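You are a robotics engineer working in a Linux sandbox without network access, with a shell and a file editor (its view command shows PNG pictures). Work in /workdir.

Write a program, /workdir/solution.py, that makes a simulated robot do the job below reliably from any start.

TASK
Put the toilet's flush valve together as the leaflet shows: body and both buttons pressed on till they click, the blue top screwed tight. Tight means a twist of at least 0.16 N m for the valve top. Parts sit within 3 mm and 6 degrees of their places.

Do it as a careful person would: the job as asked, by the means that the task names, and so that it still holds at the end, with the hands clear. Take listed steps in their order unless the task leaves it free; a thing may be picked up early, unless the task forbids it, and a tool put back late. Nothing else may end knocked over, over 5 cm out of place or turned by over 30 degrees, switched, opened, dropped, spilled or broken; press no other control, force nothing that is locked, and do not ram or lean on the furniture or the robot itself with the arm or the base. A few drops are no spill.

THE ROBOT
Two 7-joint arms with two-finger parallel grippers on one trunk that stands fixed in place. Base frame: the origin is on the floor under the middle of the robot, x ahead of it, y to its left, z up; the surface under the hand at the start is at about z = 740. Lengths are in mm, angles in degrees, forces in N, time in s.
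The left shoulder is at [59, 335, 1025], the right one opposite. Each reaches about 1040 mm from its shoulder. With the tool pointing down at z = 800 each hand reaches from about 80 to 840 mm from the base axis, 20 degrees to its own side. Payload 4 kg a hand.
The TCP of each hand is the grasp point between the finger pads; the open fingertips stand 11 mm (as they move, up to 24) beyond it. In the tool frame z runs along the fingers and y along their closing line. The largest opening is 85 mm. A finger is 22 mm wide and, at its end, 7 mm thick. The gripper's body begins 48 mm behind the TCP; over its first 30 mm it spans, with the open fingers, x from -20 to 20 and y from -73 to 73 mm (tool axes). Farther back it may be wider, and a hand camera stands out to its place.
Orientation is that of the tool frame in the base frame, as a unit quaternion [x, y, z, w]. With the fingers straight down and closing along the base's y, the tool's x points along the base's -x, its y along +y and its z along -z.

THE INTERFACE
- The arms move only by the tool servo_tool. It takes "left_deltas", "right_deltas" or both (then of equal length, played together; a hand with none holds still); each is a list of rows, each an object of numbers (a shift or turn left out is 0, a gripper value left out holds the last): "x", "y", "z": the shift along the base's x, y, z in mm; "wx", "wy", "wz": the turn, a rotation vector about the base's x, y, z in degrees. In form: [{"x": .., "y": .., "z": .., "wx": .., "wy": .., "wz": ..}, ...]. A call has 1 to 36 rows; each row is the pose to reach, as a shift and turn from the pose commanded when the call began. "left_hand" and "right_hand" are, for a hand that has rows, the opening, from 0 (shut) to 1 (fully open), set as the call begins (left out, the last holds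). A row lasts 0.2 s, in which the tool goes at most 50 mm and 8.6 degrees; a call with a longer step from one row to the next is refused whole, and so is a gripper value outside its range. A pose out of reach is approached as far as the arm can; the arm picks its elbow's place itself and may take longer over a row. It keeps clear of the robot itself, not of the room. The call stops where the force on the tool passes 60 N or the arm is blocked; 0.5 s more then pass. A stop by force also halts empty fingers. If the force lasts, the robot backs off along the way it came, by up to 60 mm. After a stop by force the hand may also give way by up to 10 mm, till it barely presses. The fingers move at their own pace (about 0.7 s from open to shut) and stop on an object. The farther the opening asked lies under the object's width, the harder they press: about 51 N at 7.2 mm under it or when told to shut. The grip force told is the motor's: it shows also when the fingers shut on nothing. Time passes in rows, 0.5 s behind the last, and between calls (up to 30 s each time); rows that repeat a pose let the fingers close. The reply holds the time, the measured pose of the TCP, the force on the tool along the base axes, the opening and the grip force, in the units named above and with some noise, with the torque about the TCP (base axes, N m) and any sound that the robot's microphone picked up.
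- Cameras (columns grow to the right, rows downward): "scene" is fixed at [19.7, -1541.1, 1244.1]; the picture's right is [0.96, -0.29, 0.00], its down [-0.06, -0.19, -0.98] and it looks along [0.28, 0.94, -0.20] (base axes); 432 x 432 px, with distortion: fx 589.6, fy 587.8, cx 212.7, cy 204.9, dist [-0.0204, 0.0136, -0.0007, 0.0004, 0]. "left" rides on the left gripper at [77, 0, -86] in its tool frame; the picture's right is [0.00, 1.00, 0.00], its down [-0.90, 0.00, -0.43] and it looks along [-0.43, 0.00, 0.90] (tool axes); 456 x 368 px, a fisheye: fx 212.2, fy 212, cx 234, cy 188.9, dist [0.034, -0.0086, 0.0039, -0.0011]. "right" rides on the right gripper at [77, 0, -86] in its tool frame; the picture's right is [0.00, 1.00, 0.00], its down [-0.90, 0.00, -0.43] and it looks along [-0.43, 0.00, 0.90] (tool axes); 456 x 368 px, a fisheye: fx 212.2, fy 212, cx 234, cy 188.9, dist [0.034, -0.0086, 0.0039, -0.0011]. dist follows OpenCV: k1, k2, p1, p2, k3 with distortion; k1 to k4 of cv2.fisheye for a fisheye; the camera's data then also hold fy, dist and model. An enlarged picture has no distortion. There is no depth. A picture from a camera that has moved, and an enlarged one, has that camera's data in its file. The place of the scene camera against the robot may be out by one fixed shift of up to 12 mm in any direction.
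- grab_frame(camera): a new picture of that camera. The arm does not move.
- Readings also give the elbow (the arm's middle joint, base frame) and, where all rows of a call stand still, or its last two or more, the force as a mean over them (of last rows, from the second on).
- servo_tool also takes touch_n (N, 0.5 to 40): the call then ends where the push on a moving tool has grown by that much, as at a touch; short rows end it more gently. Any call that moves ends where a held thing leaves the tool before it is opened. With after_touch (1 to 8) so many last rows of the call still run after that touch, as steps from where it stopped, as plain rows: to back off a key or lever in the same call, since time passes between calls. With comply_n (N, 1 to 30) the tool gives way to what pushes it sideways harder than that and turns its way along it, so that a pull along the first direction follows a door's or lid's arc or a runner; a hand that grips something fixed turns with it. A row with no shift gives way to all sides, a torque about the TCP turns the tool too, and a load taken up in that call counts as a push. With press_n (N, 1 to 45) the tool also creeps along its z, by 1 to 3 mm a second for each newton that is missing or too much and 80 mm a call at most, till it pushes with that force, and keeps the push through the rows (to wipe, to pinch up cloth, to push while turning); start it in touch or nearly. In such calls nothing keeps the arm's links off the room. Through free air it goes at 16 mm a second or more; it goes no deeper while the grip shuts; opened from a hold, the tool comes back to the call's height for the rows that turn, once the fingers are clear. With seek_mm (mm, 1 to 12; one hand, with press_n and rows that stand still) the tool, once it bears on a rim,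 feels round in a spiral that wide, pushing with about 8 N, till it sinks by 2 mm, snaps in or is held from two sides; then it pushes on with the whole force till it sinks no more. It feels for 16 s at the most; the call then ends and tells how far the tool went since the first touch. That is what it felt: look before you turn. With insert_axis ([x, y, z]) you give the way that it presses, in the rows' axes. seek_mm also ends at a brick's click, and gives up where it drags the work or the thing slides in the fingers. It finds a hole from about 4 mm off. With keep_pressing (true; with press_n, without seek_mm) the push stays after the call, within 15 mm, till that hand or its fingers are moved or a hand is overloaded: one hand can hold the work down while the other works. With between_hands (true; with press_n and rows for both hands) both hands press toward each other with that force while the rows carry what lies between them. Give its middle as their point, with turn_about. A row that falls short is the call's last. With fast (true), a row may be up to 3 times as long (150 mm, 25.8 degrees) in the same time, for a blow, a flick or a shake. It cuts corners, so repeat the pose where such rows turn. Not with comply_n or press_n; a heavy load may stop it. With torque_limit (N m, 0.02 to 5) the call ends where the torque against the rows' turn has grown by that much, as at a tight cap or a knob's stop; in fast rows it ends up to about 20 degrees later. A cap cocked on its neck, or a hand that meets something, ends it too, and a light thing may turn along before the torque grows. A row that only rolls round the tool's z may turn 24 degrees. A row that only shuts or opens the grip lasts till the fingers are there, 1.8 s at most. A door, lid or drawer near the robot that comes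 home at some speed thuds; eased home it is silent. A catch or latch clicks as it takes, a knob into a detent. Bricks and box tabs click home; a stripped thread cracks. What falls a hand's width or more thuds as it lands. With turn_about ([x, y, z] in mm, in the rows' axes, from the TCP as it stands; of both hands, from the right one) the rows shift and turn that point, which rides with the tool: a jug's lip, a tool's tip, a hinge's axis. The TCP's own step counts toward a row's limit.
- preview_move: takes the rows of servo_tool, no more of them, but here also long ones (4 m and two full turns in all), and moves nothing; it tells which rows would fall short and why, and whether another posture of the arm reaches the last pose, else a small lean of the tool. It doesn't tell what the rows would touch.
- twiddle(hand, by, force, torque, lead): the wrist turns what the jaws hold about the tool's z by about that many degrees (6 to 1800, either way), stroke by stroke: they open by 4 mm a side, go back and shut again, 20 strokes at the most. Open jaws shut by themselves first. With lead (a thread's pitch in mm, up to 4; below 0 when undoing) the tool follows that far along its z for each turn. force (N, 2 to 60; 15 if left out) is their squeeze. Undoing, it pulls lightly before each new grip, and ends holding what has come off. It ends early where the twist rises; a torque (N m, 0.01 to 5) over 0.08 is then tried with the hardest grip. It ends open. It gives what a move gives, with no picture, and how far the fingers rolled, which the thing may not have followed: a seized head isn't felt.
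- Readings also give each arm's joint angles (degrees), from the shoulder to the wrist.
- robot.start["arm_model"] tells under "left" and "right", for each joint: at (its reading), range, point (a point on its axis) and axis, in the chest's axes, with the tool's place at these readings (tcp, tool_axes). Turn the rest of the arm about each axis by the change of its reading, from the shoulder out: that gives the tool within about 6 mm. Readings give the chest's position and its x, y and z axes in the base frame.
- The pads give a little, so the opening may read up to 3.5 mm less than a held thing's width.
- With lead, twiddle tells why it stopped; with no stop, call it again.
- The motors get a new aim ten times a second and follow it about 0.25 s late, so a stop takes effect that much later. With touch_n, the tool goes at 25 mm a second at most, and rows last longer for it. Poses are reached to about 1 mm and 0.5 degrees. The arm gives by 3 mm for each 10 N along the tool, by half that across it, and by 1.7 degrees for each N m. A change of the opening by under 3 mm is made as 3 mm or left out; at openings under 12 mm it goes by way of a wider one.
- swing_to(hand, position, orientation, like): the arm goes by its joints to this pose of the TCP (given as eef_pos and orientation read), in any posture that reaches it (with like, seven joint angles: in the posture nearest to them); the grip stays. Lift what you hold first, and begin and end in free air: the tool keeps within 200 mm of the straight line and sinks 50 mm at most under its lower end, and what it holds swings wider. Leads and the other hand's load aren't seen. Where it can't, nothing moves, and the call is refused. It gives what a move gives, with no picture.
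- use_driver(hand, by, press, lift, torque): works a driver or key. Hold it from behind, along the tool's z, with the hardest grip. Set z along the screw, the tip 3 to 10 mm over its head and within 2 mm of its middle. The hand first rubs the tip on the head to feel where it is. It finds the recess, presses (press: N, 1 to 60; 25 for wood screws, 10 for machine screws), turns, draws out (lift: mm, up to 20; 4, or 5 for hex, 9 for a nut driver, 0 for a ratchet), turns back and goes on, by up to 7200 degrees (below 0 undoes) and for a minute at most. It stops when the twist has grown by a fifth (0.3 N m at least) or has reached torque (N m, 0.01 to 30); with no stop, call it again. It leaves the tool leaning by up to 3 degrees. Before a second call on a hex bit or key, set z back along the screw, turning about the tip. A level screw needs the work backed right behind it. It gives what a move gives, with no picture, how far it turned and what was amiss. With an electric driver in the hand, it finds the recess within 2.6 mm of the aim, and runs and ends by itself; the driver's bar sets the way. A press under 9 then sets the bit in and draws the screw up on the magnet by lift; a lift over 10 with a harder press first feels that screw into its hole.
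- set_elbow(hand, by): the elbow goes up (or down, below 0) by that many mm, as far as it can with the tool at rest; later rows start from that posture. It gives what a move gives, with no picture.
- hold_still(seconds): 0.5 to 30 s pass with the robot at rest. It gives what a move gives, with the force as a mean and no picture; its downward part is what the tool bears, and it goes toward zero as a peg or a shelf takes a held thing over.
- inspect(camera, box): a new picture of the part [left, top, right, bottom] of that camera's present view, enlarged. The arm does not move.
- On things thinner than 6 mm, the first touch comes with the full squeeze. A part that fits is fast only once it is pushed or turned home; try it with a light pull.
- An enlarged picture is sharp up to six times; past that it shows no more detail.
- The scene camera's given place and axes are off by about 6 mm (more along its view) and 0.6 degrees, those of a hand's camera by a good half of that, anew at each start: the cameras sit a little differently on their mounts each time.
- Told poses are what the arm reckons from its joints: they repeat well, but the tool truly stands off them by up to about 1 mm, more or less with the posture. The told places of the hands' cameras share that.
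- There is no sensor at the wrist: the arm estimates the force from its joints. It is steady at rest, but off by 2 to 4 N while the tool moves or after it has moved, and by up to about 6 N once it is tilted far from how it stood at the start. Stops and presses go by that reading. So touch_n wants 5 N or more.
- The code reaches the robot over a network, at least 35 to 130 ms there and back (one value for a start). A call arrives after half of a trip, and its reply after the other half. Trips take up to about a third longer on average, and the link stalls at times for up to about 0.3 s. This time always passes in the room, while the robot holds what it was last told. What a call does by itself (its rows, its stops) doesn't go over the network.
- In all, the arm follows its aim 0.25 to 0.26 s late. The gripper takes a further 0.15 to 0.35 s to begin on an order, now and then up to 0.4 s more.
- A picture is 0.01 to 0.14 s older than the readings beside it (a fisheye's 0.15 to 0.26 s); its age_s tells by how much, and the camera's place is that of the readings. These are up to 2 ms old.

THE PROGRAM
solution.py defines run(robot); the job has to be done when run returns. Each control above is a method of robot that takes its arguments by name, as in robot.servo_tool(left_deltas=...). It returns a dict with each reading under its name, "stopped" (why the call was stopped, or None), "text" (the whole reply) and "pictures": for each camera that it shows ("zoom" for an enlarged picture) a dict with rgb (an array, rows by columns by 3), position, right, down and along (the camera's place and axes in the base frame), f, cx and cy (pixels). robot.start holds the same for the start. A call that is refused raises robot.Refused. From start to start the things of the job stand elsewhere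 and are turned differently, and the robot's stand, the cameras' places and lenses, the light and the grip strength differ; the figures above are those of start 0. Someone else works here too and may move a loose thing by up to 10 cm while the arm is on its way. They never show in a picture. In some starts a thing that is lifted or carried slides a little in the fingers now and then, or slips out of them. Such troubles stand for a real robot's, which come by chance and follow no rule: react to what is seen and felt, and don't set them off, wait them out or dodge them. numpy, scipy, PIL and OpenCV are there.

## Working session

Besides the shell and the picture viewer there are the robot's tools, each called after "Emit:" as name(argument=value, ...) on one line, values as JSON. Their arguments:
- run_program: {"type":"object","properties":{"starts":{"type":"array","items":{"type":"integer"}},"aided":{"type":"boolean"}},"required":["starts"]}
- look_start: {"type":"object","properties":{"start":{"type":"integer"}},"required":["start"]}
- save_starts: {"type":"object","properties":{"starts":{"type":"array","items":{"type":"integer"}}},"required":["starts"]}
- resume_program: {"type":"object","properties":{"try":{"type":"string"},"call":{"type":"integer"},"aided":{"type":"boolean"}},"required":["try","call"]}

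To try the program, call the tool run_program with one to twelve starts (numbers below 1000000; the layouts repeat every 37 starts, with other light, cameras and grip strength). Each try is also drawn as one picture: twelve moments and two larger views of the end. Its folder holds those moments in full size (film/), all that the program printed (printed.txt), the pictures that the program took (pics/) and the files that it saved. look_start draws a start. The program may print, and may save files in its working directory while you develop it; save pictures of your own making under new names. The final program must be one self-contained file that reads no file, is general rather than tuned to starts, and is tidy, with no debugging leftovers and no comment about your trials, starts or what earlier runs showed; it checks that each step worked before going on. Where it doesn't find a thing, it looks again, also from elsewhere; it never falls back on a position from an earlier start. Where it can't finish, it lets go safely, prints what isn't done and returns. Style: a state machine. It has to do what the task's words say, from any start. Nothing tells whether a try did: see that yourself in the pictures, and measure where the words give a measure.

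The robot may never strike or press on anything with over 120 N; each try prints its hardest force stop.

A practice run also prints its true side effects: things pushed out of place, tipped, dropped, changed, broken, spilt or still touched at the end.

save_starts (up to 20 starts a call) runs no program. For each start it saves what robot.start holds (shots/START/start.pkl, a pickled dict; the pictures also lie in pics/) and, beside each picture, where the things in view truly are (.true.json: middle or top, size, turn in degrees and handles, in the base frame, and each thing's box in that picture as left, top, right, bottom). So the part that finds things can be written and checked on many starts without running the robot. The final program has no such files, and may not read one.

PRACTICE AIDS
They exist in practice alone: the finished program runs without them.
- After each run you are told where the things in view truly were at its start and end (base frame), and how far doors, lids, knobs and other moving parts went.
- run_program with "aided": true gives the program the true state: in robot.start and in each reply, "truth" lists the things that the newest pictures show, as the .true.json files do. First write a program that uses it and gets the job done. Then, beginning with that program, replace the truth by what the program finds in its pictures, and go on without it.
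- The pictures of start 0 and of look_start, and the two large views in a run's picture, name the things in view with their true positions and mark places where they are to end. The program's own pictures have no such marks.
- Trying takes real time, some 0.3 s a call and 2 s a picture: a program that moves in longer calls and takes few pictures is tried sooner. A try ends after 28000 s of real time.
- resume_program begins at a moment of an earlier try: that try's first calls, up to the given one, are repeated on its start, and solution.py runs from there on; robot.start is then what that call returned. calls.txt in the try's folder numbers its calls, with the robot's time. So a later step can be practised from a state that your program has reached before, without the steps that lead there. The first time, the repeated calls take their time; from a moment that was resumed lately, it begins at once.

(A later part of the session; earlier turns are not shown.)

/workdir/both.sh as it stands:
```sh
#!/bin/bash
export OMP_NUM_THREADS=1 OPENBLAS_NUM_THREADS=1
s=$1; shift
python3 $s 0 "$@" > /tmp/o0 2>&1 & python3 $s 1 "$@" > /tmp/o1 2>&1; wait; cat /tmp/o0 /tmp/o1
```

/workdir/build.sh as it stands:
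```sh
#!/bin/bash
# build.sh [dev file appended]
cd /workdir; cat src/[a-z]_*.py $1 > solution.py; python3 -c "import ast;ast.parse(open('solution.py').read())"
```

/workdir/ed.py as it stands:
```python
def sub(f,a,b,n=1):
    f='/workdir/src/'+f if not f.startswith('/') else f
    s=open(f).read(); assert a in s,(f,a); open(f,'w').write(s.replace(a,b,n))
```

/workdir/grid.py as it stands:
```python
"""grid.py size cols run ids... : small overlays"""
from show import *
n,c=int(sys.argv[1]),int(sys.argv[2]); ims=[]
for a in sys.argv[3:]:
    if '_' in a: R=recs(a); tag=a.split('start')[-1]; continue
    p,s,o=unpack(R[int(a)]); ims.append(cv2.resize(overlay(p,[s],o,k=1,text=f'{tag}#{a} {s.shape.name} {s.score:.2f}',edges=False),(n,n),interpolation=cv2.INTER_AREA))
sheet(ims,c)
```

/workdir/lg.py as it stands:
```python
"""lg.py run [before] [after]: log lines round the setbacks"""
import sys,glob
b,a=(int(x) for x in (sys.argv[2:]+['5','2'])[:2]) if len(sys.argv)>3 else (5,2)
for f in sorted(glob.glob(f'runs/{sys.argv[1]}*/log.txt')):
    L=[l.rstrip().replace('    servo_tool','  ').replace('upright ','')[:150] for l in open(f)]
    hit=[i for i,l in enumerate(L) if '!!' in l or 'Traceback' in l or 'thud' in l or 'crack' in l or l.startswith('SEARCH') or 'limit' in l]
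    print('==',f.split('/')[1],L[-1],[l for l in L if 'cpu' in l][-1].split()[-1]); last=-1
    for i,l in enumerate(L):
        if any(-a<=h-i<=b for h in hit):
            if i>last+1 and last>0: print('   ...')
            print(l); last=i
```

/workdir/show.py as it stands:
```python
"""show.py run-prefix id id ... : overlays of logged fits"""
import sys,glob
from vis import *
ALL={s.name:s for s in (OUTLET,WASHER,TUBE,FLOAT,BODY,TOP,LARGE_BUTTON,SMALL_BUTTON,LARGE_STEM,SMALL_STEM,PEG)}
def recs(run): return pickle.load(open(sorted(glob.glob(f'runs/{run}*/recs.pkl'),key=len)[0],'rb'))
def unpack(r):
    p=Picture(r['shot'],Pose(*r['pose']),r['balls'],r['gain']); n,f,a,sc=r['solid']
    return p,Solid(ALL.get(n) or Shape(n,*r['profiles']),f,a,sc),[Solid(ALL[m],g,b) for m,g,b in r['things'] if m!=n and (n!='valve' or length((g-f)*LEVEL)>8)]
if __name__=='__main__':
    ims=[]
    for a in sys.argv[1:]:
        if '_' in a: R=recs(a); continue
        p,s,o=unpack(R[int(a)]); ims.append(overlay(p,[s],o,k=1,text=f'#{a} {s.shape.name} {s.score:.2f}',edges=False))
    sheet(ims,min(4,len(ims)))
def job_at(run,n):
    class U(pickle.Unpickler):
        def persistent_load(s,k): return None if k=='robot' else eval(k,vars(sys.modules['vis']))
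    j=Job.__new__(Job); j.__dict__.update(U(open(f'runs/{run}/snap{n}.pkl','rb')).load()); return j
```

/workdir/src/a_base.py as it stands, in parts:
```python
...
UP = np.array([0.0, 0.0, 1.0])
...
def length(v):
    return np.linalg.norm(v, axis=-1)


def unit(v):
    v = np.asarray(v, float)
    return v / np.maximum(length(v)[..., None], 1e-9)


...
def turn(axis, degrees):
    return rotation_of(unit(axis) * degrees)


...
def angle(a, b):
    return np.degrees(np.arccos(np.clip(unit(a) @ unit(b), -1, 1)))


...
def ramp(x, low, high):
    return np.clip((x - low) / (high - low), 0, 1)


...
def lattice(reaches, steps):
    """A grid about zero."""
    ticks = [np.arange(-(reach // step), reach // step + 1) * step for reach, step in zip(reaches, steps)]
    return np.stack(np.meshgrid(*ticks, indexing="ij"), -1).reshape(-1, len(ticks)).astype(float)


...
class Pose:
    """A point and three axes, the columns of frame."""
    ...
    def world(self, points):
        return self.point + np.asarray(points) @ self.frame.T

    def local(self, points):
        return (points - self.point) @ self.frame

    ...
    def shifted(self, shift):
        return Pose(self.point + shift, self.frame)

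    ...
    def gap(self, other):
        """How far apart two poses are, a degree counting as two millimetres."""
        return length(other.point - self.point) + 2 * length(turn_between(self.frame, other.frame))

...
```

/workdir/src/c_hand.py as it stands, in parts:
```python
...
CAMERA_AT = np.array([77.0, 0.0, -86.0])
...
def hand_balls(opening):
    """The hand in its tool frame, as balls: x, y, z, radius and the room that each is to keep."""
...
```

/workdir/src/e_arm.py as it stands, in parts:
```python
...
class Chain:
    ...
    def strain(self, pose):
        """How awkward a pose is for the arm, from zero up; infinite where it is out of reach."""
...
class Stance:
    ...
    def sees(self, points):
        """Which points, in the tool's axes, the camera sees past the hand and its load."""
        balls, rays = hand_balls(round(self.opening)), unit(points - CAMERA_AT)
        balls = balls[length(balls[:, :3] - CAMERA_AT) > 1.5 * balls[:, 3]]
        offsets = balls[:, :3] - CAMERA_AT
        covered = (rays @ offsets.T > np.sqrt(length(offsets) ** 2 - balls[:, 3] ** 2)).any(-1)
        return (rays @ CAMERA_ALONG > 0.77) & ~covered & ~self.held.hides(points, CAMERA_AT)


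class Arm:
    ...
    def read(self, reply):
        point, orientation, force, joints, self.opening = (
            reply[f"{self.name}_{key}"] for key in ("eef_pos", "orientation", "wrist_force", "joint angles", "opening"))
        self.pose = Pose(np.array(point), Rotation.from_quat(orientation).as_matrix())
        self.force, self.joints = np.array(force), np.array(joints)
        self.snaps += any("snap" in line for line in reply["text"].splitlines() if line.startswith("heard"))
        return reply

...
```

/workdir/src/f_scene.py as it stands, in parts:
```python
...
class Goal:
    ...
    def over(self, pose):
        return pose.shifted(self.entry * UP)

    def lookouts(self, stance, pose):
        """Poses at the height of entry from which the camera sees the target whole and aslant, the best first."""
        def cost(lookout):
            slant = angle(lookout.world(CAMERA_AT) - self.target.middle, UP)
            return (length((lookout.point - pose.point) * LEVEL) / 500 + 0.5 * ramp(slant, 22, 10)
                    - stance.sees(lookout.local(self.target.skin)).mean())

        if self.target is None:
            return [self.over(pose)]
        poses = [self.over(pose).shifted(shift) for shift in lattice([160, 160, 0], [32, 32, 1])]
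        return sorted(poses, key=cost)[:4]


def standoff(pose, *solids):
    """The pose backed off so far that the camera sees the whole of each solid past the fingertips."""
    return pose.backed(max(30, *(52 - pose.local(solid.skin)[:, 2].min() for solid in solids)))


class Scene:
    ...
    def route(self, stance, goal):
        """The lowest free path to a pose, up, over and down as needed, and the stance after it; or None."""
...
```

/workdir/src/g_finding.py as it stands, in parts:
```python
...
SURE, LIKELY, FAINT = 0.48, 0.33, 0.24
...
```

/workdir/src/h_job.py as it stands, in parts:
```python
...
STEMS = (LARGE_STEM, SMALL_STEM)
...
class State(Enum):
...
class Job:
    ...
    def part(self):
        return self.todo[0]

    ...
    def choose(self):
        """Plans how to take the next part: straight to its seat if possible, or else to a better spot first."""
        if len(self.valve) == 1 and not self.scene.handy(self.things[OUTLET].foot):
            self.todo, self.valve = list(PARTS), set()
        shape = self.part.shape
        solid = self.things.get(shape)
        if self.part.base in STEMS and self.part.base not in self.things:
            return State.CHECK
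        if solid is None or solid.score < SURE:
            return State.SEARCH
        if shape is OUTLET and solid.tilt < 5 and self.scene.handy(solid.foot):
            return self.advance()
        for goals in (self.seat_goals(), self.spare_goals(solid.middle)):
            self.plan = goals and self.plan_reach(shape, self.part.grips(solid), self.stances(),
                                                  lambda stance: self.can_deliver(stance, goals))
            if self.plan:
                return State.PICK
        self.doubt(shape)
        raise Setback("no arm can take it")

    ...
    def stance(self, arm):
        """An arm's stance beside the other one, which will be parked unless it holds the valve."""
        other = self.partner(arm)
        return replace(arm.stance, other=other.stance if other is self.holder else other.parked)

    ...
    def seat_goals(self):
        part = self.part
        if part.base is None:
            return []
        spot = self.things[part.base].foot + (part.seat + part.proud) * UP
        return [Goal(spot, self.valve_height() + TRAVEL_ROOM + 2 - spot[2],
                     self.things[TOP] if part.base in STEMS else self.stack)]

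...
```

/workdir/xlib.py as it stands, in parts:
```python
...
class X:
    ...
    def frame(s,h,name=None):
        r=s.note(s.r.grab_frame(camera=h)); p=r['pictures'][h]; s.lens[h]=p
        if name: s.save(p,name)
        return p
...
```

Emit:
run_program(starts=[6,12,16,19,8,9,11,14], aided=true)

```text
start 6: the program ran to its end; ended at 485 s after 271 calls; force stops 0; side effects: none; picture: runs/024_start6/film.png
truly, at the start (base frame, mm): valve outlet middle [516.0, 133.0, 784.0], turned 47.0 degrees; outlet washer middle [456.0, 227.0, 759.0], turned -93.0 degrees; lift tube middle [646.0, 20.0, 790.0], turned 129.0 degrees; ring float middle [490.0, 320.0, 765.0], turned -93.0 degrees; valve body middle [512.0, -5.0, 777.0], turned -64.0 degrees; valve top middle [393.0, 100.0, 762.0], turned 53.0 degrees; large flush button middle [400.0, -104.0, 756.0], turned 37.0 degrees; small flush button middle [385.0, -6.0, 756.0], turned 140.0 degrees; flush valve board middle [520.0, 104.0, 752.0], turned -93.0 degrees; flush valve leaflet middle [830.0, -21.0, 873.0], turned -93.0 degrees
truly, at the end (base frame, mm): valve outlet middle [516.0, 129.0, 784.0], turned 45.0 degrees; outlet washer middle [516.0, 128.0, 781.0], turned -88.0 degrees; lift tube middle [516.0, 129.0, 826.0], turned 135.0 degrees; ring float middle [517.0, 129.0, 805.0], turned -106.0 degrees; valve body middle [516.0, 129.0, 818.0], turned -57.0 degrees; valve top middle [516.0, 129.0, 875.0], turned 53.0 degrees; large flush button middle [509.0, 119.0, 888.0], turned 28.0 degrees; small flush button middle [526.0, 142.0, 888.0], turned -177.0 degrees
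truly, parts that move: brown carton back bottom flap turns from 90 (shut) to 0 (open) degrees: 0 at the start, 0 to 0 on the way, 0 at the end
The valve is assembled.

start 12: the program ran to its end; ended at 550 s after 317 calls; force stops 0; side effects: none; picture: runs/024_start12/film.png
truly, at the start (base frame, mm): valve outlet middle [427.0, 51.0, 784.0], turned -26.0 degrees; outlet washer middle [320.0, 145.0, 759.0], turned -87.0 degrees; lift tube middle [584.0, -41.0, 781.0], turned 165.0 degrees; ring float middle [346.0, 241.0, 765.0], turned -87.0 degrees; valve body middle [478.0, -220.0, 777.0], turned -2.0 degrees; valve top middle [285.0, -222.0, 762.0], turned 128.0 degrees; large flush button middle [339.0, 4.0, 756.0], turned 111.0 degrees; small flush button middle [384.0, 161.0, 757.0], turned 133.0 degrees; flush valve leaflet middle [685.0, -89.0, 873.0], turned -91.0 degrees; flush valve board middle [396.0, 28.0, 752.0], turned -87.0 degrees
truly, at the end (base frame, mm): valve outlet middle [424.0, 53.0, 784.0], turned -26.0 degrees; outlet washer middle [425.0, 52.0, 781.0], turned -82.0 degrees; lift tube middle [424.0, 52.0, 826.0], turned -106.0 degrees; ring float middle [424.0, 52.0, 805.0], turned -89.0 degrees; valve body middle [424.0, 53.0, 818.0], turned -72.0 degrees; valve top middle [424.0, 53.0, 875.0], turned 127.0 degrees; large flush button middle [432.0, 43.0, 888.0], turned 116.0 degrees; small flush button middle [415.0, 65.0, 888.0], turned 130.0 degrees
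body, inserting: the valve is not in sight
body, inserting: the valve is not in sight
body, inserting: the valve is not in sight
body, inserting: the valve is not in sight
The valve is assembled.

start 16: the program ran to its end; ended at 493 s after 270 calls; force stops 0; side effects: none; picture: runs/024_start16/film.png
truly, at the start (base frame, mm): valve outlet middle [642.0, 45.0, 784.0], turned 37.0 degrees; outlet washer middle [536.0, 53.0, 759.0], turned -43.0 degrees; lift tube middle [621.0, -63.0, 790.0], turned -122.0 degrees; ring float middle [487.0, 140.0, 765.0], turned -43.0 degrees; valve body middle [725.0, 144.0, 777.0], turned 94.0 degrees; valve top middle [891.0, -190.0, 759.0], turned 76.0 degrees; large flush button middle [644.0, -126.0, 756.0], turned -75.0 degrees; small flush button middle [805.0, 44.0, 756.0], turned 51.0 degrees; flush valve board middle [671.0, 22.0, 752.0], turned -43.0 degrees
truly, at the end (base frame, mm): valve outlet middle [643.0, 44.0, 784.0], turned 39.0 degrees; outlet washer middle [643.0, 45.0, 781.0], turned -44.0 degrees; lift tube middle [643.0, 44.0, 826.0], turned -115.0 degrees; ring float middle [642.0, 44.0, 805.0], turned -42.0 degrees; valve body middle [643.0, 44.0, 818.0], turned -144.0 degrees; valve top middle [643.0, 44.0, 875.0], turned 75.0 degrees; large flush button middle [640.0, 33.0, 888.0], turned -102.0 degrees; small flush button middle [647.0, 60.0, 888.0], turned 14.0 degrees
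The valve is assembled.

start 19: the program ran to its end; ended at 438 s after 260 calls; force stops 0; side effects: none; picture: runs/024_start19/film.png
truly, at the start (base frame, mm): valve outlet middle [419.0, 9.0, 784.0], turned 128.0 degrees; outlet washer middle [373.0, 150.0, 759.0], turned -86.0 degrees; lift tube middle [576.0, 70.0, 790.0], turned 13.0 degrees; ring float middle [397.0, 247.0, 765.0], turned -86.0 degrees; valve body middle [543.0, 168.0, 777.0], turned 175.0 degrees; valve top middle [303.0, -40.0, 761.0], turned 90.0 degrees; large flush button middle [308.0, 81.0, 756.0], turned -150.0 degrees; small flush button middle [435.0, -184.0, 756.0], turned -46.0 degrees; flush valve board middle [451.0, 35.0, 752.0], turned -86.0 degrees
truly, at the end (base frame, mm): valve outlet middle [417.0, 11.0, 784.0], turned 126.0 degrees; outlet washer middle [416.0, 11.0, 781.0], turned -103.0 degrees; lift tube middle [417.0, 11.0, 826.0], turned 4.0 degrees; ring float middle [416.0, 11.0, 805.0], turned -84.0 degrees; valve body middle [417.0, 11.0, 818.0], turned 27.0 degrees; valve top middle [417.0, 11.0, 875.0], turned 86.0 degrees; large flush button middle [416.0, -1.0, 888.0], turned -137.0 degrees; small flush button middle [418.0, 27.0, 888.0], turned 24.0 degrees
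truly, parts that move: brown carton right top flap turns from 90 (shut) to 0 (open) degrees: -0 at the start, -0 to -0 on the way, -0 at the end; brown carton back top flap turns from 90 (shut) to 0 (open) degrees: 0 at the start, 0 to 0 on the way, 0 at the end
The valve is assembled.

start 8: the program ran to its end; ended at 494 s after 267 calls; force stops 0; side effects: none; picture: runs/024_start8/film.png
truly, at the start (base frame, mm): valve outlet middle [510.0, -32.0, 784.0], turned -90.0 degrees; outlet washer middle [437.0, 53.0, 759.0], turned -91.0 degrees; lift tube middle [592.0, -79.0, 790.0], turned 151.0 degrees; ring float middle [468.0, 148.0, 765.0], turned -91.0 degrees; valve body middle [606.0, -166.0, 777.0], turned -49.0 degrees; valve top middle [563.0, -285.0, 762.0], turned 37.0 degrees; large flush button middle [453.0, -133.0, 756.0], turned 77.0 degrees; small flush button middle [370.0, -237.0, 756.0], turned -18.0 degrees; flush valve board middle [506.0, -67.0, 752.0], turned -91.0 degrees; flush valve leaflet middle [837.0, -171.0, 873.0], turned -94.0 degrees
truly, at the end (base frame, mm): valve outlet middle [506.0, -30.0, 784.0], turned -97.0 degrees; outlet washer middle [506.0, -30.0, 781.0], turned -94.0 degrees; lift tube middle [506.0, -31.0, 826.0], turned 139.0 degrees; ring float middle [507.0, -30.0, 805.0], turned -103.0 degrees; valve body middle [506.0, -30.0, 818.0], turned -77.0 degrees; valve top middle [506.0, -30.0, 875.0], turned 33.0 degrees; large flush button middle [496.0, -37.0, 888.0], turned 88.0 degrees; small flush button middle [519.0, -21.0, 888.0], turned 18.0 degrees
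The valve is assembled.

start 9: the program ran to its end; ended at 523 s after 343 calls; force stops 0; side effects: none; picture: runs/024_start9/film.png
truly, at the start (base frame, mm): valve outlet middle [593.0, -66.0, 784.0], turned 93.0 degrees; outlet washer middle [485.0, 115.0, 759.0], turned -90.0 degrees; lift tube middle [571.0, 74.0, 790.0], turned -4.0 degrees; ring float middle [515.0, 210.0, 765.0], turned -90.0 degrees; valve body middle [475.0, -5.0, 777.0], turned -126.0 degrees; valve top middle [542.0, -157.0, 762.0], turned -78.0 degrees; large flush button middle [384.0, -65.0, 749.0], turned 101.0 degrees; small flush button middle [452.0, -326.0, 749.0], turned -105.0 degrees; flush valve board middle [555.0, -5.0, 752.0], turned -90.0 degrees; filter housing middle [508.0, 68.0, 629.0], turned 0.0 degrees; filter housing middle [608.0, 68.0, 629.0], turned 0.0 degrees
truly, at the end (base frame, mm): valve outlet middle [593.0, -64.0, 784.0], turned 92.0 degrees; outlet washer middle [594.0, -64.0, 781.0], turned -93.0 degrees; lift tube middle [593.0, -64.0, 826.0], turned -1.0 degrees; ring float middle [592.0, -65.0, 805.0], turned -92.0 degrees; valve body middle [593.0, -64.0, 818.0], turned 55.0 degrees; valve top middle [593.0, -64.0, 875.0], turned -72.0 degrees; large flush button middle [590.0, -52.0, 888.0], turned 48.0 degrees; small flush button middle [598.0, -79.0, 888.0], turned -102.0 degrees
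truly, parts that move: brown carton right bottom flap turns from 90 (shut) to 0 (open) degrees: -0 at the start, -0 to -0 on the way, -0 at the end
small button, checking: it does not seem to be on its seat
The valve is assembled.

start 11: the program ran to its end; ended at 471 s after 257 calls; force stops 0; side effects: none; picture: runs/024_start11/film.png
truly, at the start (base frame, mm): valve outlet middle [504.0, 4.0, 784.0], turned -179.0 degrees; outlet washer middle [430.0, 110.0, 759.0], turned -86.0 degrees; lift tube middle [622.0, 77.0, 790.0], turned 10.0 degrees; ring float middle [453.0, 207.0, 765.0], turned -86.0 degrees; valve body middle [418.0, -276.0, 777.0], turned -88.0 degrees; valve top middle [588.0, -89.0, 762.0], turned -108.0 degrees; large flush button middle [370.0, -88.0, 756.0], turned 64.0 degrees; small flush button middle [513.0, 77.0, 756.0], turned 99.0 degrees; flush valve board middle [508.0, -4.0, 752.0], turned -86.0 degrees; flush valve leaflet middle [810.0, -192.0, 873.0], turned -86.0 degrees
truly, at the end (base frame, mm): valve outlet middle [504.0, 4.0, 784.0], turned 167.0 degrees; outlet washer middle [503.0, 4.0, 781.0], turned -91.0 degrees; lift tube middle [503.0, 5.0, 826.0], turned 0.0 degrees; ring float middle [503.0, 5.0, 805.0], turned -108.0 degrees; valve body middle [504.0, 4.0, 818.0], turned -120.0 degrees; valve top middle [504.0, 4.0, 875.0], turned -127.0 degrees; large flush button middle [511.0, 14.0, 888.0], turned 75.0 degrees; small flush button middle [494.0, -9.0, 888.0], turned 111.0 degrees
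truly, parts that move: brown carton right top flap turns from 90 (shut) to 0 (open) degrees: -0 at the start, -0 to -0 on the way, -0 at the end; brown carton back top flap turns from 90 (shut) to 0 (open) degrees: 0 at the start, 0 to 0 on the way, 0 at the end; brown carton front top flap turns from 90 (shut) to 0 (open) degrees: 0 at the start, 0 to 0 on the way, 0 at the end
The valve is assembled.

start 14: the program ran to its end; ended at 482 s after 255 calls; force stops 0; side effects: none; picture: runs/024_start14/film.png
truly, at the start (base frame, mm): valve outlet middle [429.0, -64.0, 784.0], turned -174.0 degrees; outlet washer middle [395.0, 84.0, 759.0], turned -89.0 degrees; lift tube middle [564.0, -40.0, 790.0], turned 93.0 degrees; ring float middle [423.0, 180.0, 765.0], turned -89.0 degrees; valve body middle [473.0, -270.0, 777.0], turned -143.0 degrees; valve top middle [522.0, 29.0, 762.0], turned 99.0 degrees; large flush button middle [333.0, -143.0, 756.0], turned -174.0 degrees; small flush button middle [503.0, 95.0, 756.0], turned 167.0 degrees; flush valve board middle [468.0, -34.0, 752.0], turned -89.0 degrees; flush valve leaflet middle [749.0, -195.0, 873.0], turned -85.0 degrees
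truly, at the end (base frame, mm): valve outlet middle [431.0, -61.0, 784.0], turned -176.0 degrees; outlet washer middle [431.0, -61.0, 781.0], turned -83.0 degrees; lift tube middle [431.0, -61.0, 826.0], turned 100.0 degrees; ring float middle [431.0, -60.0, 805.0], turned -93.0 degrees; valve body middle [431.0, -61.0, 818.0], turned -71.0 degrees; valve top middle [431.0, -61.0, 875.0], turned 90.0 degrees; large flush button middle [431.0, -73.0, 888.0], turned -169.0 degrees; small flush button middle [431.0, -45.0, 888.0], turned 174.0 degrees
The valve is assembled.
```

```bash
cd /workdir
mkdir -p bak && cp -r src bak/src_024 && python3 lg.py 024_start12 4 1 | head -60; python3 lg.py 024_start9 5 5 | tail -45
```

```text
== 024_start12 end t 549.7 cpu=87
INSERT body t=193 cpu=60
  #37 valve 0.10 [425.0,51.0,808.0] err [-0.8,-2.1,-0.3]
  #38 valve 0.15 [425.0,52.0,808.0] err [-1.2,-0.7,-0.0]
  #39 valve 0.09 [425.0,51.0,808.0] err [-1.3,-2.0,0.1]
  !! the valve is not in sight snap 0
RECOVER body t=202 cpu=65
INSERT body t=205 cpu=65
  #40 valve 0.13 [426.0,52.0,808.0] err [0.5,-0.9,0.1]
  #41 valve 0.15 [425.0,53.0,808.0] err [-0.9,-0.3,-0.1]
  #42 valve 0.13 [421.0,50.0,808.0] err [-5.2,-2.4,-0.2]
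  !! the valve is not in sight snap 1
RECOVER body t=206 cpu=65
INSERT body t=209 cpu=65
  #43 valve 0.12 [425.0,51.0,808.0] err [-0.8,-1.9,0.0]
  #44 valve 0.15 [425.0,53.0,808.0] err [-0.5,-0.4,-0.0]
  #45 valve 0.11 [425.0,51.0,808.0] err [-1.1,-2.1,0.1]
  !! the valve is not in sight snap 2
RECOVER body t=210 cpu=66
INSERT body t=213 cpu=66
  #46 valve 0.12 [425.0,51.0,808.0] err [-0.9,-2.0,0.1]
  #47 valve 0.16 [425.0,53.0,808.0] err [-0.6,-0.5,-0.0]
  #48 valve 0.11 [425.0,51.0,808.0] err [-0.8,-1.9,0.0]
  !! the valve is not in sight snap 3
RECOVER body t=214 cpu=66
== 024_start9 end t 523.3 cpu=92
CHECK small button t=360 cpu=52
  #55 valve 0.71 [593.0,-64.0,814.0] err [-1.0,0.5,-0.2]
  #56 large stem 0.67 [590.0,-53.0,884.0]
  #57 small stem 0.67 [598.0,-79.0,884.0]
  #58 small button 0.13 [597.0,-85.0,895.0] err [144.6,241.2,146.2] tilt 6.4/0
  !! it does not seem to be on its seat snap 0
RECOVER small button t=360 cpu=53
CHECK small button t=364 cpu=53
  #59 valve 0.70 [593.0,-63.0,813.0] err [-0.7,0.9,-0.3]
  #60 large stem 0.73 [590.0,-52.0,884.0]
  #61 small stem 0.61 [598.0,-79.0,883.0]
  #62 small button 0.14 [602.0,-83.0,883.0] err [150.3,243.3,134.4] tilt 3.1/0
  #63 loose small button 0.25 [604.0,-88.0,870.0] err [151.7,238.2,121.4] tilt 23.7/0
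CHOOSE small button t=365 cpu=57
SEARCH small button t=365 cpu=57
  #64 loose small button 0.23 [482.0,113.0,756.0] err [30.0,439.0,7.3] tilt 89.3/0
  #65 loose small button 0.26 [366.0,101.0,748.0] err [-86.4,427.2,-0.7] tilt 89.1/0
  #66 loose small button 0.24 [482.0,113.0,756.0] err [29.9,439.4,7.3] tilt 89.5/0
  #67 loose small button 0.24 [366.0,13.0,749.0] err [-86.2,339.4,0.4] tilt 88.7/0
  #68 loose small button 0.25 [363.0,2.0,748.0] err [-88.8,327.9,-0.7] tilt 90.5/0
```

```bash
cd /workdir && sed -n '/CHOOSE small/,$p' runs/024_start9/log.txt | cut -c1-140 | head -14;  sed -n '/t=214 cpu/,/CHOOSE top/p' runs/024_start12/log.txt | cut -c1-140; python3 grid.py 330 5 024_start12 37 38 36 49 50 024_start9 $(grep -B8 "#55 " runs/024_start9/log.txt | grep -o "#[0-9]*" | tr -d '#' | tail -3 | tr '\n' ' ') 58 63
```

```text
CHOOSE small button t=360 cpu=52 
CHECK small button t=360 cpu=52 
  #55 upright valve 0.71 [593.0,-64.0,814.0] err [-1.0,0.5,-0.2]
  #56 upright large stem 0.67 [590.0,-53.0,884.0] 
  #57 upright small stem 0.67 [598.0,-79.0,884.0] 
  #58 upright small button 0.13 [597.0,-85.0,895.0] err [144.6,241.2,146.2] tilt 6.4/0
  !! it does not seem to be on its seat snap 0
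RECOVER small button t=360 cpu=53 
CHECK small button t=364 cpu=53 
  #59 upright valve 0.70 [593.0,-63.0,813.0] err [-0.7,0.9,-0.3]
  #60 upright large stem 0.73 [590.0,-52.0,884.0] 
  #61 upright small stem 0.61 [598.0,-79.0,883.0] 
  #62 upright small button 0.14 [602.0,-83.0,883.0] err [150.3,243.3,134.4] tilt 3.1/0
  #63 loose small button 0.25 [604.0,-88.0,870.0] err [151.7,238.2,121.4] tilt 23.7/0
RECOVER body t=214 cpu=66 
INSERT body t=217 cpu=66 
SET_DOWN body t=217 cpu=66 
  #49 load body 1.00 [424.0,-131.0,827.0] err [-0.5,-0.1,2.3] tilt 0.4/0
    servo_tool r touch was asked; the commanded [425.8,-137.0,832.2] F [2.0,-1.0,-2.0] op 57.1 40.1
  #50 loose body 0.63 [425.0,-132.0,802.0] err [-0.3,0.3,0.3] tilt 0.8/0
CHOOSE body t=227 cpu=68 
PICK body t=227 cpu=68 right lean 0 h 82 d 14
  #51 loose body 0.54 [424.0,-132.0,803.0] err [-1.0,0.0,0.9] tilt 0.6/0
    servo_tool r  [424.4,-131.3,836.7] F [0.0,-1.0,1.0] op 57.1 39.7
INSERT body t=243 cpu=69 
  #52 upright valve 0.57 [425.0,53.0,808.0] err [-1.4,0.1,-0.2]
  #53 load body 1.00 [425.0,53.0,936.0] err [-0.4,-0.1,0.8] tilt 0.1/1
    servo_tool r touch was asked; the commanded [425.0,53.6,854.1] F [-1.0,-0.0,0.0] op 57.1 40.2
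CHECK body t=260 cpu=70 
  #54 upright valve 0.48 [424.0,54.0,808.0] err [-1.0,-0.3,-0.5]
  #55 upright body 0.61 [424.0,54.0,820.0] err [-0.7,0.1,1.2] tilt 0.8/0
PRESS body t=260 cpu=71 
  #56 upright valve 0.48 [424.0,54.0,811.0] err [-0.8,-0.1,0.4]
    servo_tool r  [424.2,54.3,885.7] F [-2.0,-2.0,-0.0] op 50.0 39.8
    servo_tool r  heard: snap [424.7,54.1,884.4] F [-3.0,-3.0,18.0] op 50.0 39.9
CHECK body t=277 cpu=71 
  #57 upright valve 0.44 [424.0,55.0,810.0] err [-1.0,0.4,-0.9]
CHOOSE top t=277 cpu=72 
```

View /workdir/m.png

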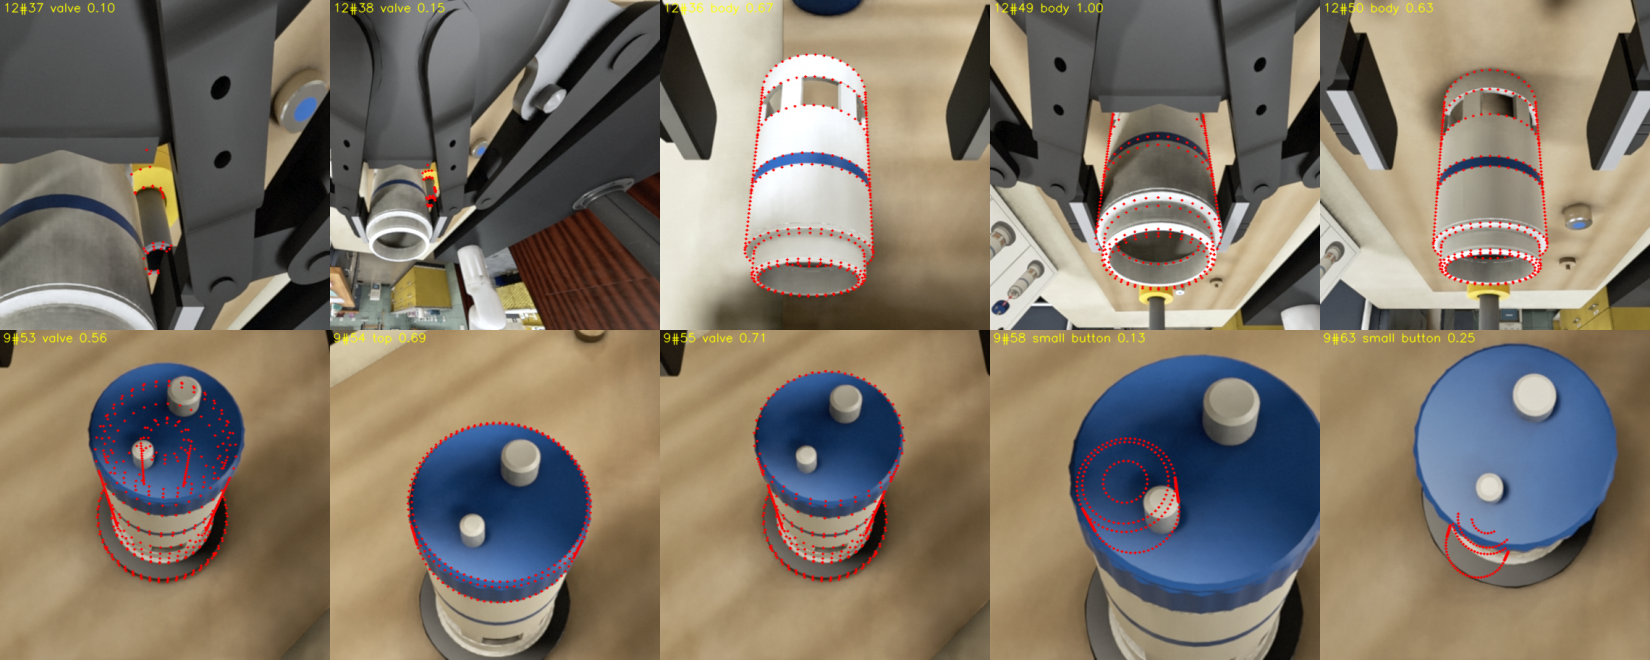

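```bash
cd /workdir && grep "PICK body" runs/024_start12/log.txt; cat > t20.py <<'E'
from show import *
J=job_at('024_start12',0); arm=J.arm; st=J.stance(arm); goal=J.seat_goals()[0]; sc=J.scene
print(np.round(arm.pose.point),np.round(arm.pose.frame,2).tolist(),np.round(goal.spot), arm.held.foot.round(), arm.held.axis.round(2), 'sees',st.sees(arm.pose.local(goal.target.skin)).mean())
pose=goal.pose(arm.held,arm.pose.frame[:,1])
for lk in goal.lookouts(st,pose):
    print(np.round(lk.point-pose.point),round(st.sees(lk.local(goal.target.skin)).mean(),2),arm.chain.strain(lk),bool(sc.route(st,lk)))
L=lattice([160,160,0],[32,32,1]); V=np.array([st.sees(goal.over(pose).shifted(s).local(goal.target.skin)).mean() for s in L]).reshape(11,11)
print((V*100).astype(int))
E
python3 t20.py
```

```text
PICK body t=174 cpu=59 right lean 90 h 82 d 14
PICK body t=227 cpu=68 right lean 0 h 82 d 14
[490.  16. 964.] [[-0.0, 0.96, -0.27], [0.01, 0.27, 0.96], [1.0, -0.0, -0.01]] [425.  53. 766.] [-82.   0.   6.] [ 1. -0. -0.] sees 0.4954545454545455
[ 64. -32. 116.] 0.49 0.0 True
[-32. -64. 116.] 0.37 0.0 True
[-32. -32. 116.] 0.21 0.0 True
[ 96. -64. 116.] 0.34 0.0 True
[[21  0  0  0  0  0  0  0  0  0  0]
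 [38 24  0  0  0  0  0  0  0  0  0]
 [29 21  2  0  0  0  0  0  0  0  0]
 [24 14  5  5  1  0  0  0  0  0  0]
 [ 6 17 22 36 20  1  0  0  0  0  0]
 [ 4  5  5  1  0  0  0  0  0  0  0]
 [ 0  0  0  0  1  8  0  0  0  0  0]
 [ 0  0  6  7 49  3  0  0  0  0  0]
 [ 1  8 14 34  5  1  0  0  0  0  0]
 [13 15 17 15  2  0  0  0  0  0  0]
 [32 33 32 24 13  0  0  0  0  0  0]]
```

```bash
cd /workdir && python3 - <<'E'
from ed import sub
s=open('src/f_scene.py').read()
a=s.index('    def lookouts(self'); b=s.index('def standoff(')
s=s[:a]+'''    def lookouts(self, stance, pose):
        """Fresh poses at the height of entry from which the camera sees the target whole and aslant, the best first."""
        def cost(lookout):
            slant = angle(lookout.world(CAMERA_AT) - self.target.middle, UP)
            return (lookout.gap(over) / 500 + 0.5 * ramp(slant, 22, 10) + (lookout.gap(stance.pose) < 20)
                    - stance.sees(lookout.local(self.target.skin)).mean())

        over = self.over(pose)
        if self.target is None:
            return [over]
        dips = [dip for dip in (0, 30, 60) if dip < angle(over.along, -UP) + 1]
        poses = [Pose(over.point + shift, turn(np.cross(over.along, -UP), dip) @ over.frame)
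                 for dip, shift in product(dips, lattice([160, 160, 0], [32, 32, 1]))]
        return sorted(poses, key=cost)[:4]


'''+s[b:]
open('src/f_scene.py','w').write(s)
sub('e_arm.py','''        balls, rays = hand_balls(round(self.opening)), unit(points - CAMERA_AT)
        balls = balls[length(balls[:, :3] - CAMERA_AT) > 1.5 * balls[:, 3]]
        offsets = balls[:, :3] - CAMERA_AT
        covered = (rays @ offsets.T > np.sqrt(length(offsets) ** 2 - balls[:, 3] ** 2)).any(-1)
''','''        balls, rays = hand_balls(round(self.opening)), unit(points - CAMERA_AT)
        balls = balls[length(balls[:, :3] - CAMERA_AT) > 1.5 * balls[:, 3]]
        offsets = balls[:, :3] - CAMERA_AT
        covered = (rays @ offsets.T > np.sqrt(length(offsets) ** 2 - (balls[:, 3] + 4) ** 2)).any(-1)
''')
sub('h_job.py','''        if self.part.base in STEMS and self.part.base not in self.things:
            return State.CHECK
        if solid is None or solid.score < SURE:
            return State.SEARCH
''','''        if solid is None or solid.score < SURE:
            return State.SEARCH
        if self.part.base in STEMS and self.part.base not in self.things:
            return State.CHECK
''')
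sub('/workdir/t20.py',"print(np.round(lk.point-pose.point),","print(np.round(lk.point-pose.point),round(angle(lk.along,-UP)),")
E
python3 t20.py; time ./both.sh fake.py
```

```text
[490.  16. 964.] [[-0.0, 0.96, -0.27], [0.01, 0.27, 0.96], [1.0, -0.0, -0.01]] [425.  53. 766.] [-82.   0.   6.] [ 1. -0. -0.] sees 0.07727272727272727
[   0. -128.  116.] 30 1.0 0.0 True
[ -32. -128.  116.] 30 1.0 0.0 True
[  32. -128.  116.] 30 1.0 0.0 True
[128. -32. 116.] 30 1.0 0.0 True
[[15  0  0  0  0  0  0  0  0  0  0]
 [28 13  0  0  0  0  0  0  0  0  0]
 [20  3  0  0  0  0  0  0  0  0  0]
 [ 7  1  1  0  0  0  0  0  0  0  0]
 [ 1  3 11  5  2  0  0  0  0  0  0]
 [ 3  5  1  0  0  0  0  0  0  0  0]
 [ 0  0  0  0  0  0  0  0  0  0  0]
 [ 0  0  1  2  7  0  0  0  0  0  0]
 [ 0  1  3  5  0  0  0  0  0  0  0]
 [ 1  1  1  4  0  0  0  0  0  0  0]
 [21 24 20 13  0  0  0  0  0  0  0]]
0 was:r0 tub:r0 flo:l0 bod:l60 top:l0 hold:l sma:r0 lar:r0  237s cpu8
2 was:r0 tub:r0 flo:r0 bod:r60 top:r0 hold:r sma:r0 lar:r0  243s cpu9
4 was:r0 tub:l0 flo:l0 bod:l75 top:l0 hold:l sma:r-75/4 lar:l-20  263s cpu13
6 swing was:l0 tub:l0 flo:l0 bod:r-60 top:l0 hold:l sma:r0 lar:l0  249s cpu7
8 was:r0 tub:r0 flo:r0 bod:r75 top:r0 hold:r sma:l0 lar:l0  241s cpu9
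10 was:l0 tub:l0 flo:l0 bod:l-60 top:r0 hold:r swing sma:l0 lar:l-20/4  242s cpu7
12 swing was:r0 tub:r60 flo:r0 bod:r75 swing top:l0 hold:l sma:r0 lar:r0  252s cpu16
14 swing was:r0 tub:r0 flo:r0 bod:r-75 top:r0 hold:r swing sma:l0 lar:l0  238s cpu13
16 was:r0 tub:l20 flo:l0 bod:l-60 top:r45 hold:r swing sma:l20/4 lar:l20/4  251s cpu11
18 swing out:r20 relay was:l0 tub:l45 flo:l20 bod:l60 top:r0 hold:r swing sma:l0 lar:r0 !JOINTS  269s cpu10
1 swing was:r0 tub:r0 flo:r0 bod:l-60 top:r0 hold:l sma:r0 lar:r0  244s cpu8
3 swing was:r0 tub:l0 flo:l0 bod:l-60 top:l0 hold:l sma:r0 lar:r0  240s cpu7
5 was:r0 tub:r0 flo:r0 bod:r75 top:r-20 hold:r swing sma:r0 lar:r0  244s cpu7
7 swing swing was:l0 tub:l0 flo:l0 bod:r-60 swing top:r0 hold:r sma:l-75/4 lar:l0 swing  259s cpu11
9 swing was:r0 tub:r0 flo:l0 bod:l60 top:r0 hold:r sma:r0 lar:r0  243s cpu7
11 swing was:r0 tub:l0 flo:l0 bod:r-45 top:r0 hold:r sma:l-20/4 lar:l0  242s cpu7
13 swing was:r0 tub:r0 flo:r0 bod:r-60 top:r0 hold:r swing sma:r0 lar:r0  242s cpu9
15 swing was:r0 tub:r0 flo:r0 bod:r-60 top:l0 hold:l sma:r0 lar:r0  239s cpu8
17 swing was:r0 tub:l0 flo:l0 bod:r75 top:r0 hold:r swing sma:l0 lar:l0  244s cpu9
19 was:r0 tub:r0 flo:l0 bod:l-75 top:l0 hold:l sma:r0 lar:r0  245s cpu10
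real	1m41.865s
user	3m4.387s
sys	0m2.230s
```

```bash
cd /workdir && ./build.sh dev_log.py
```

```text
(no output)
```

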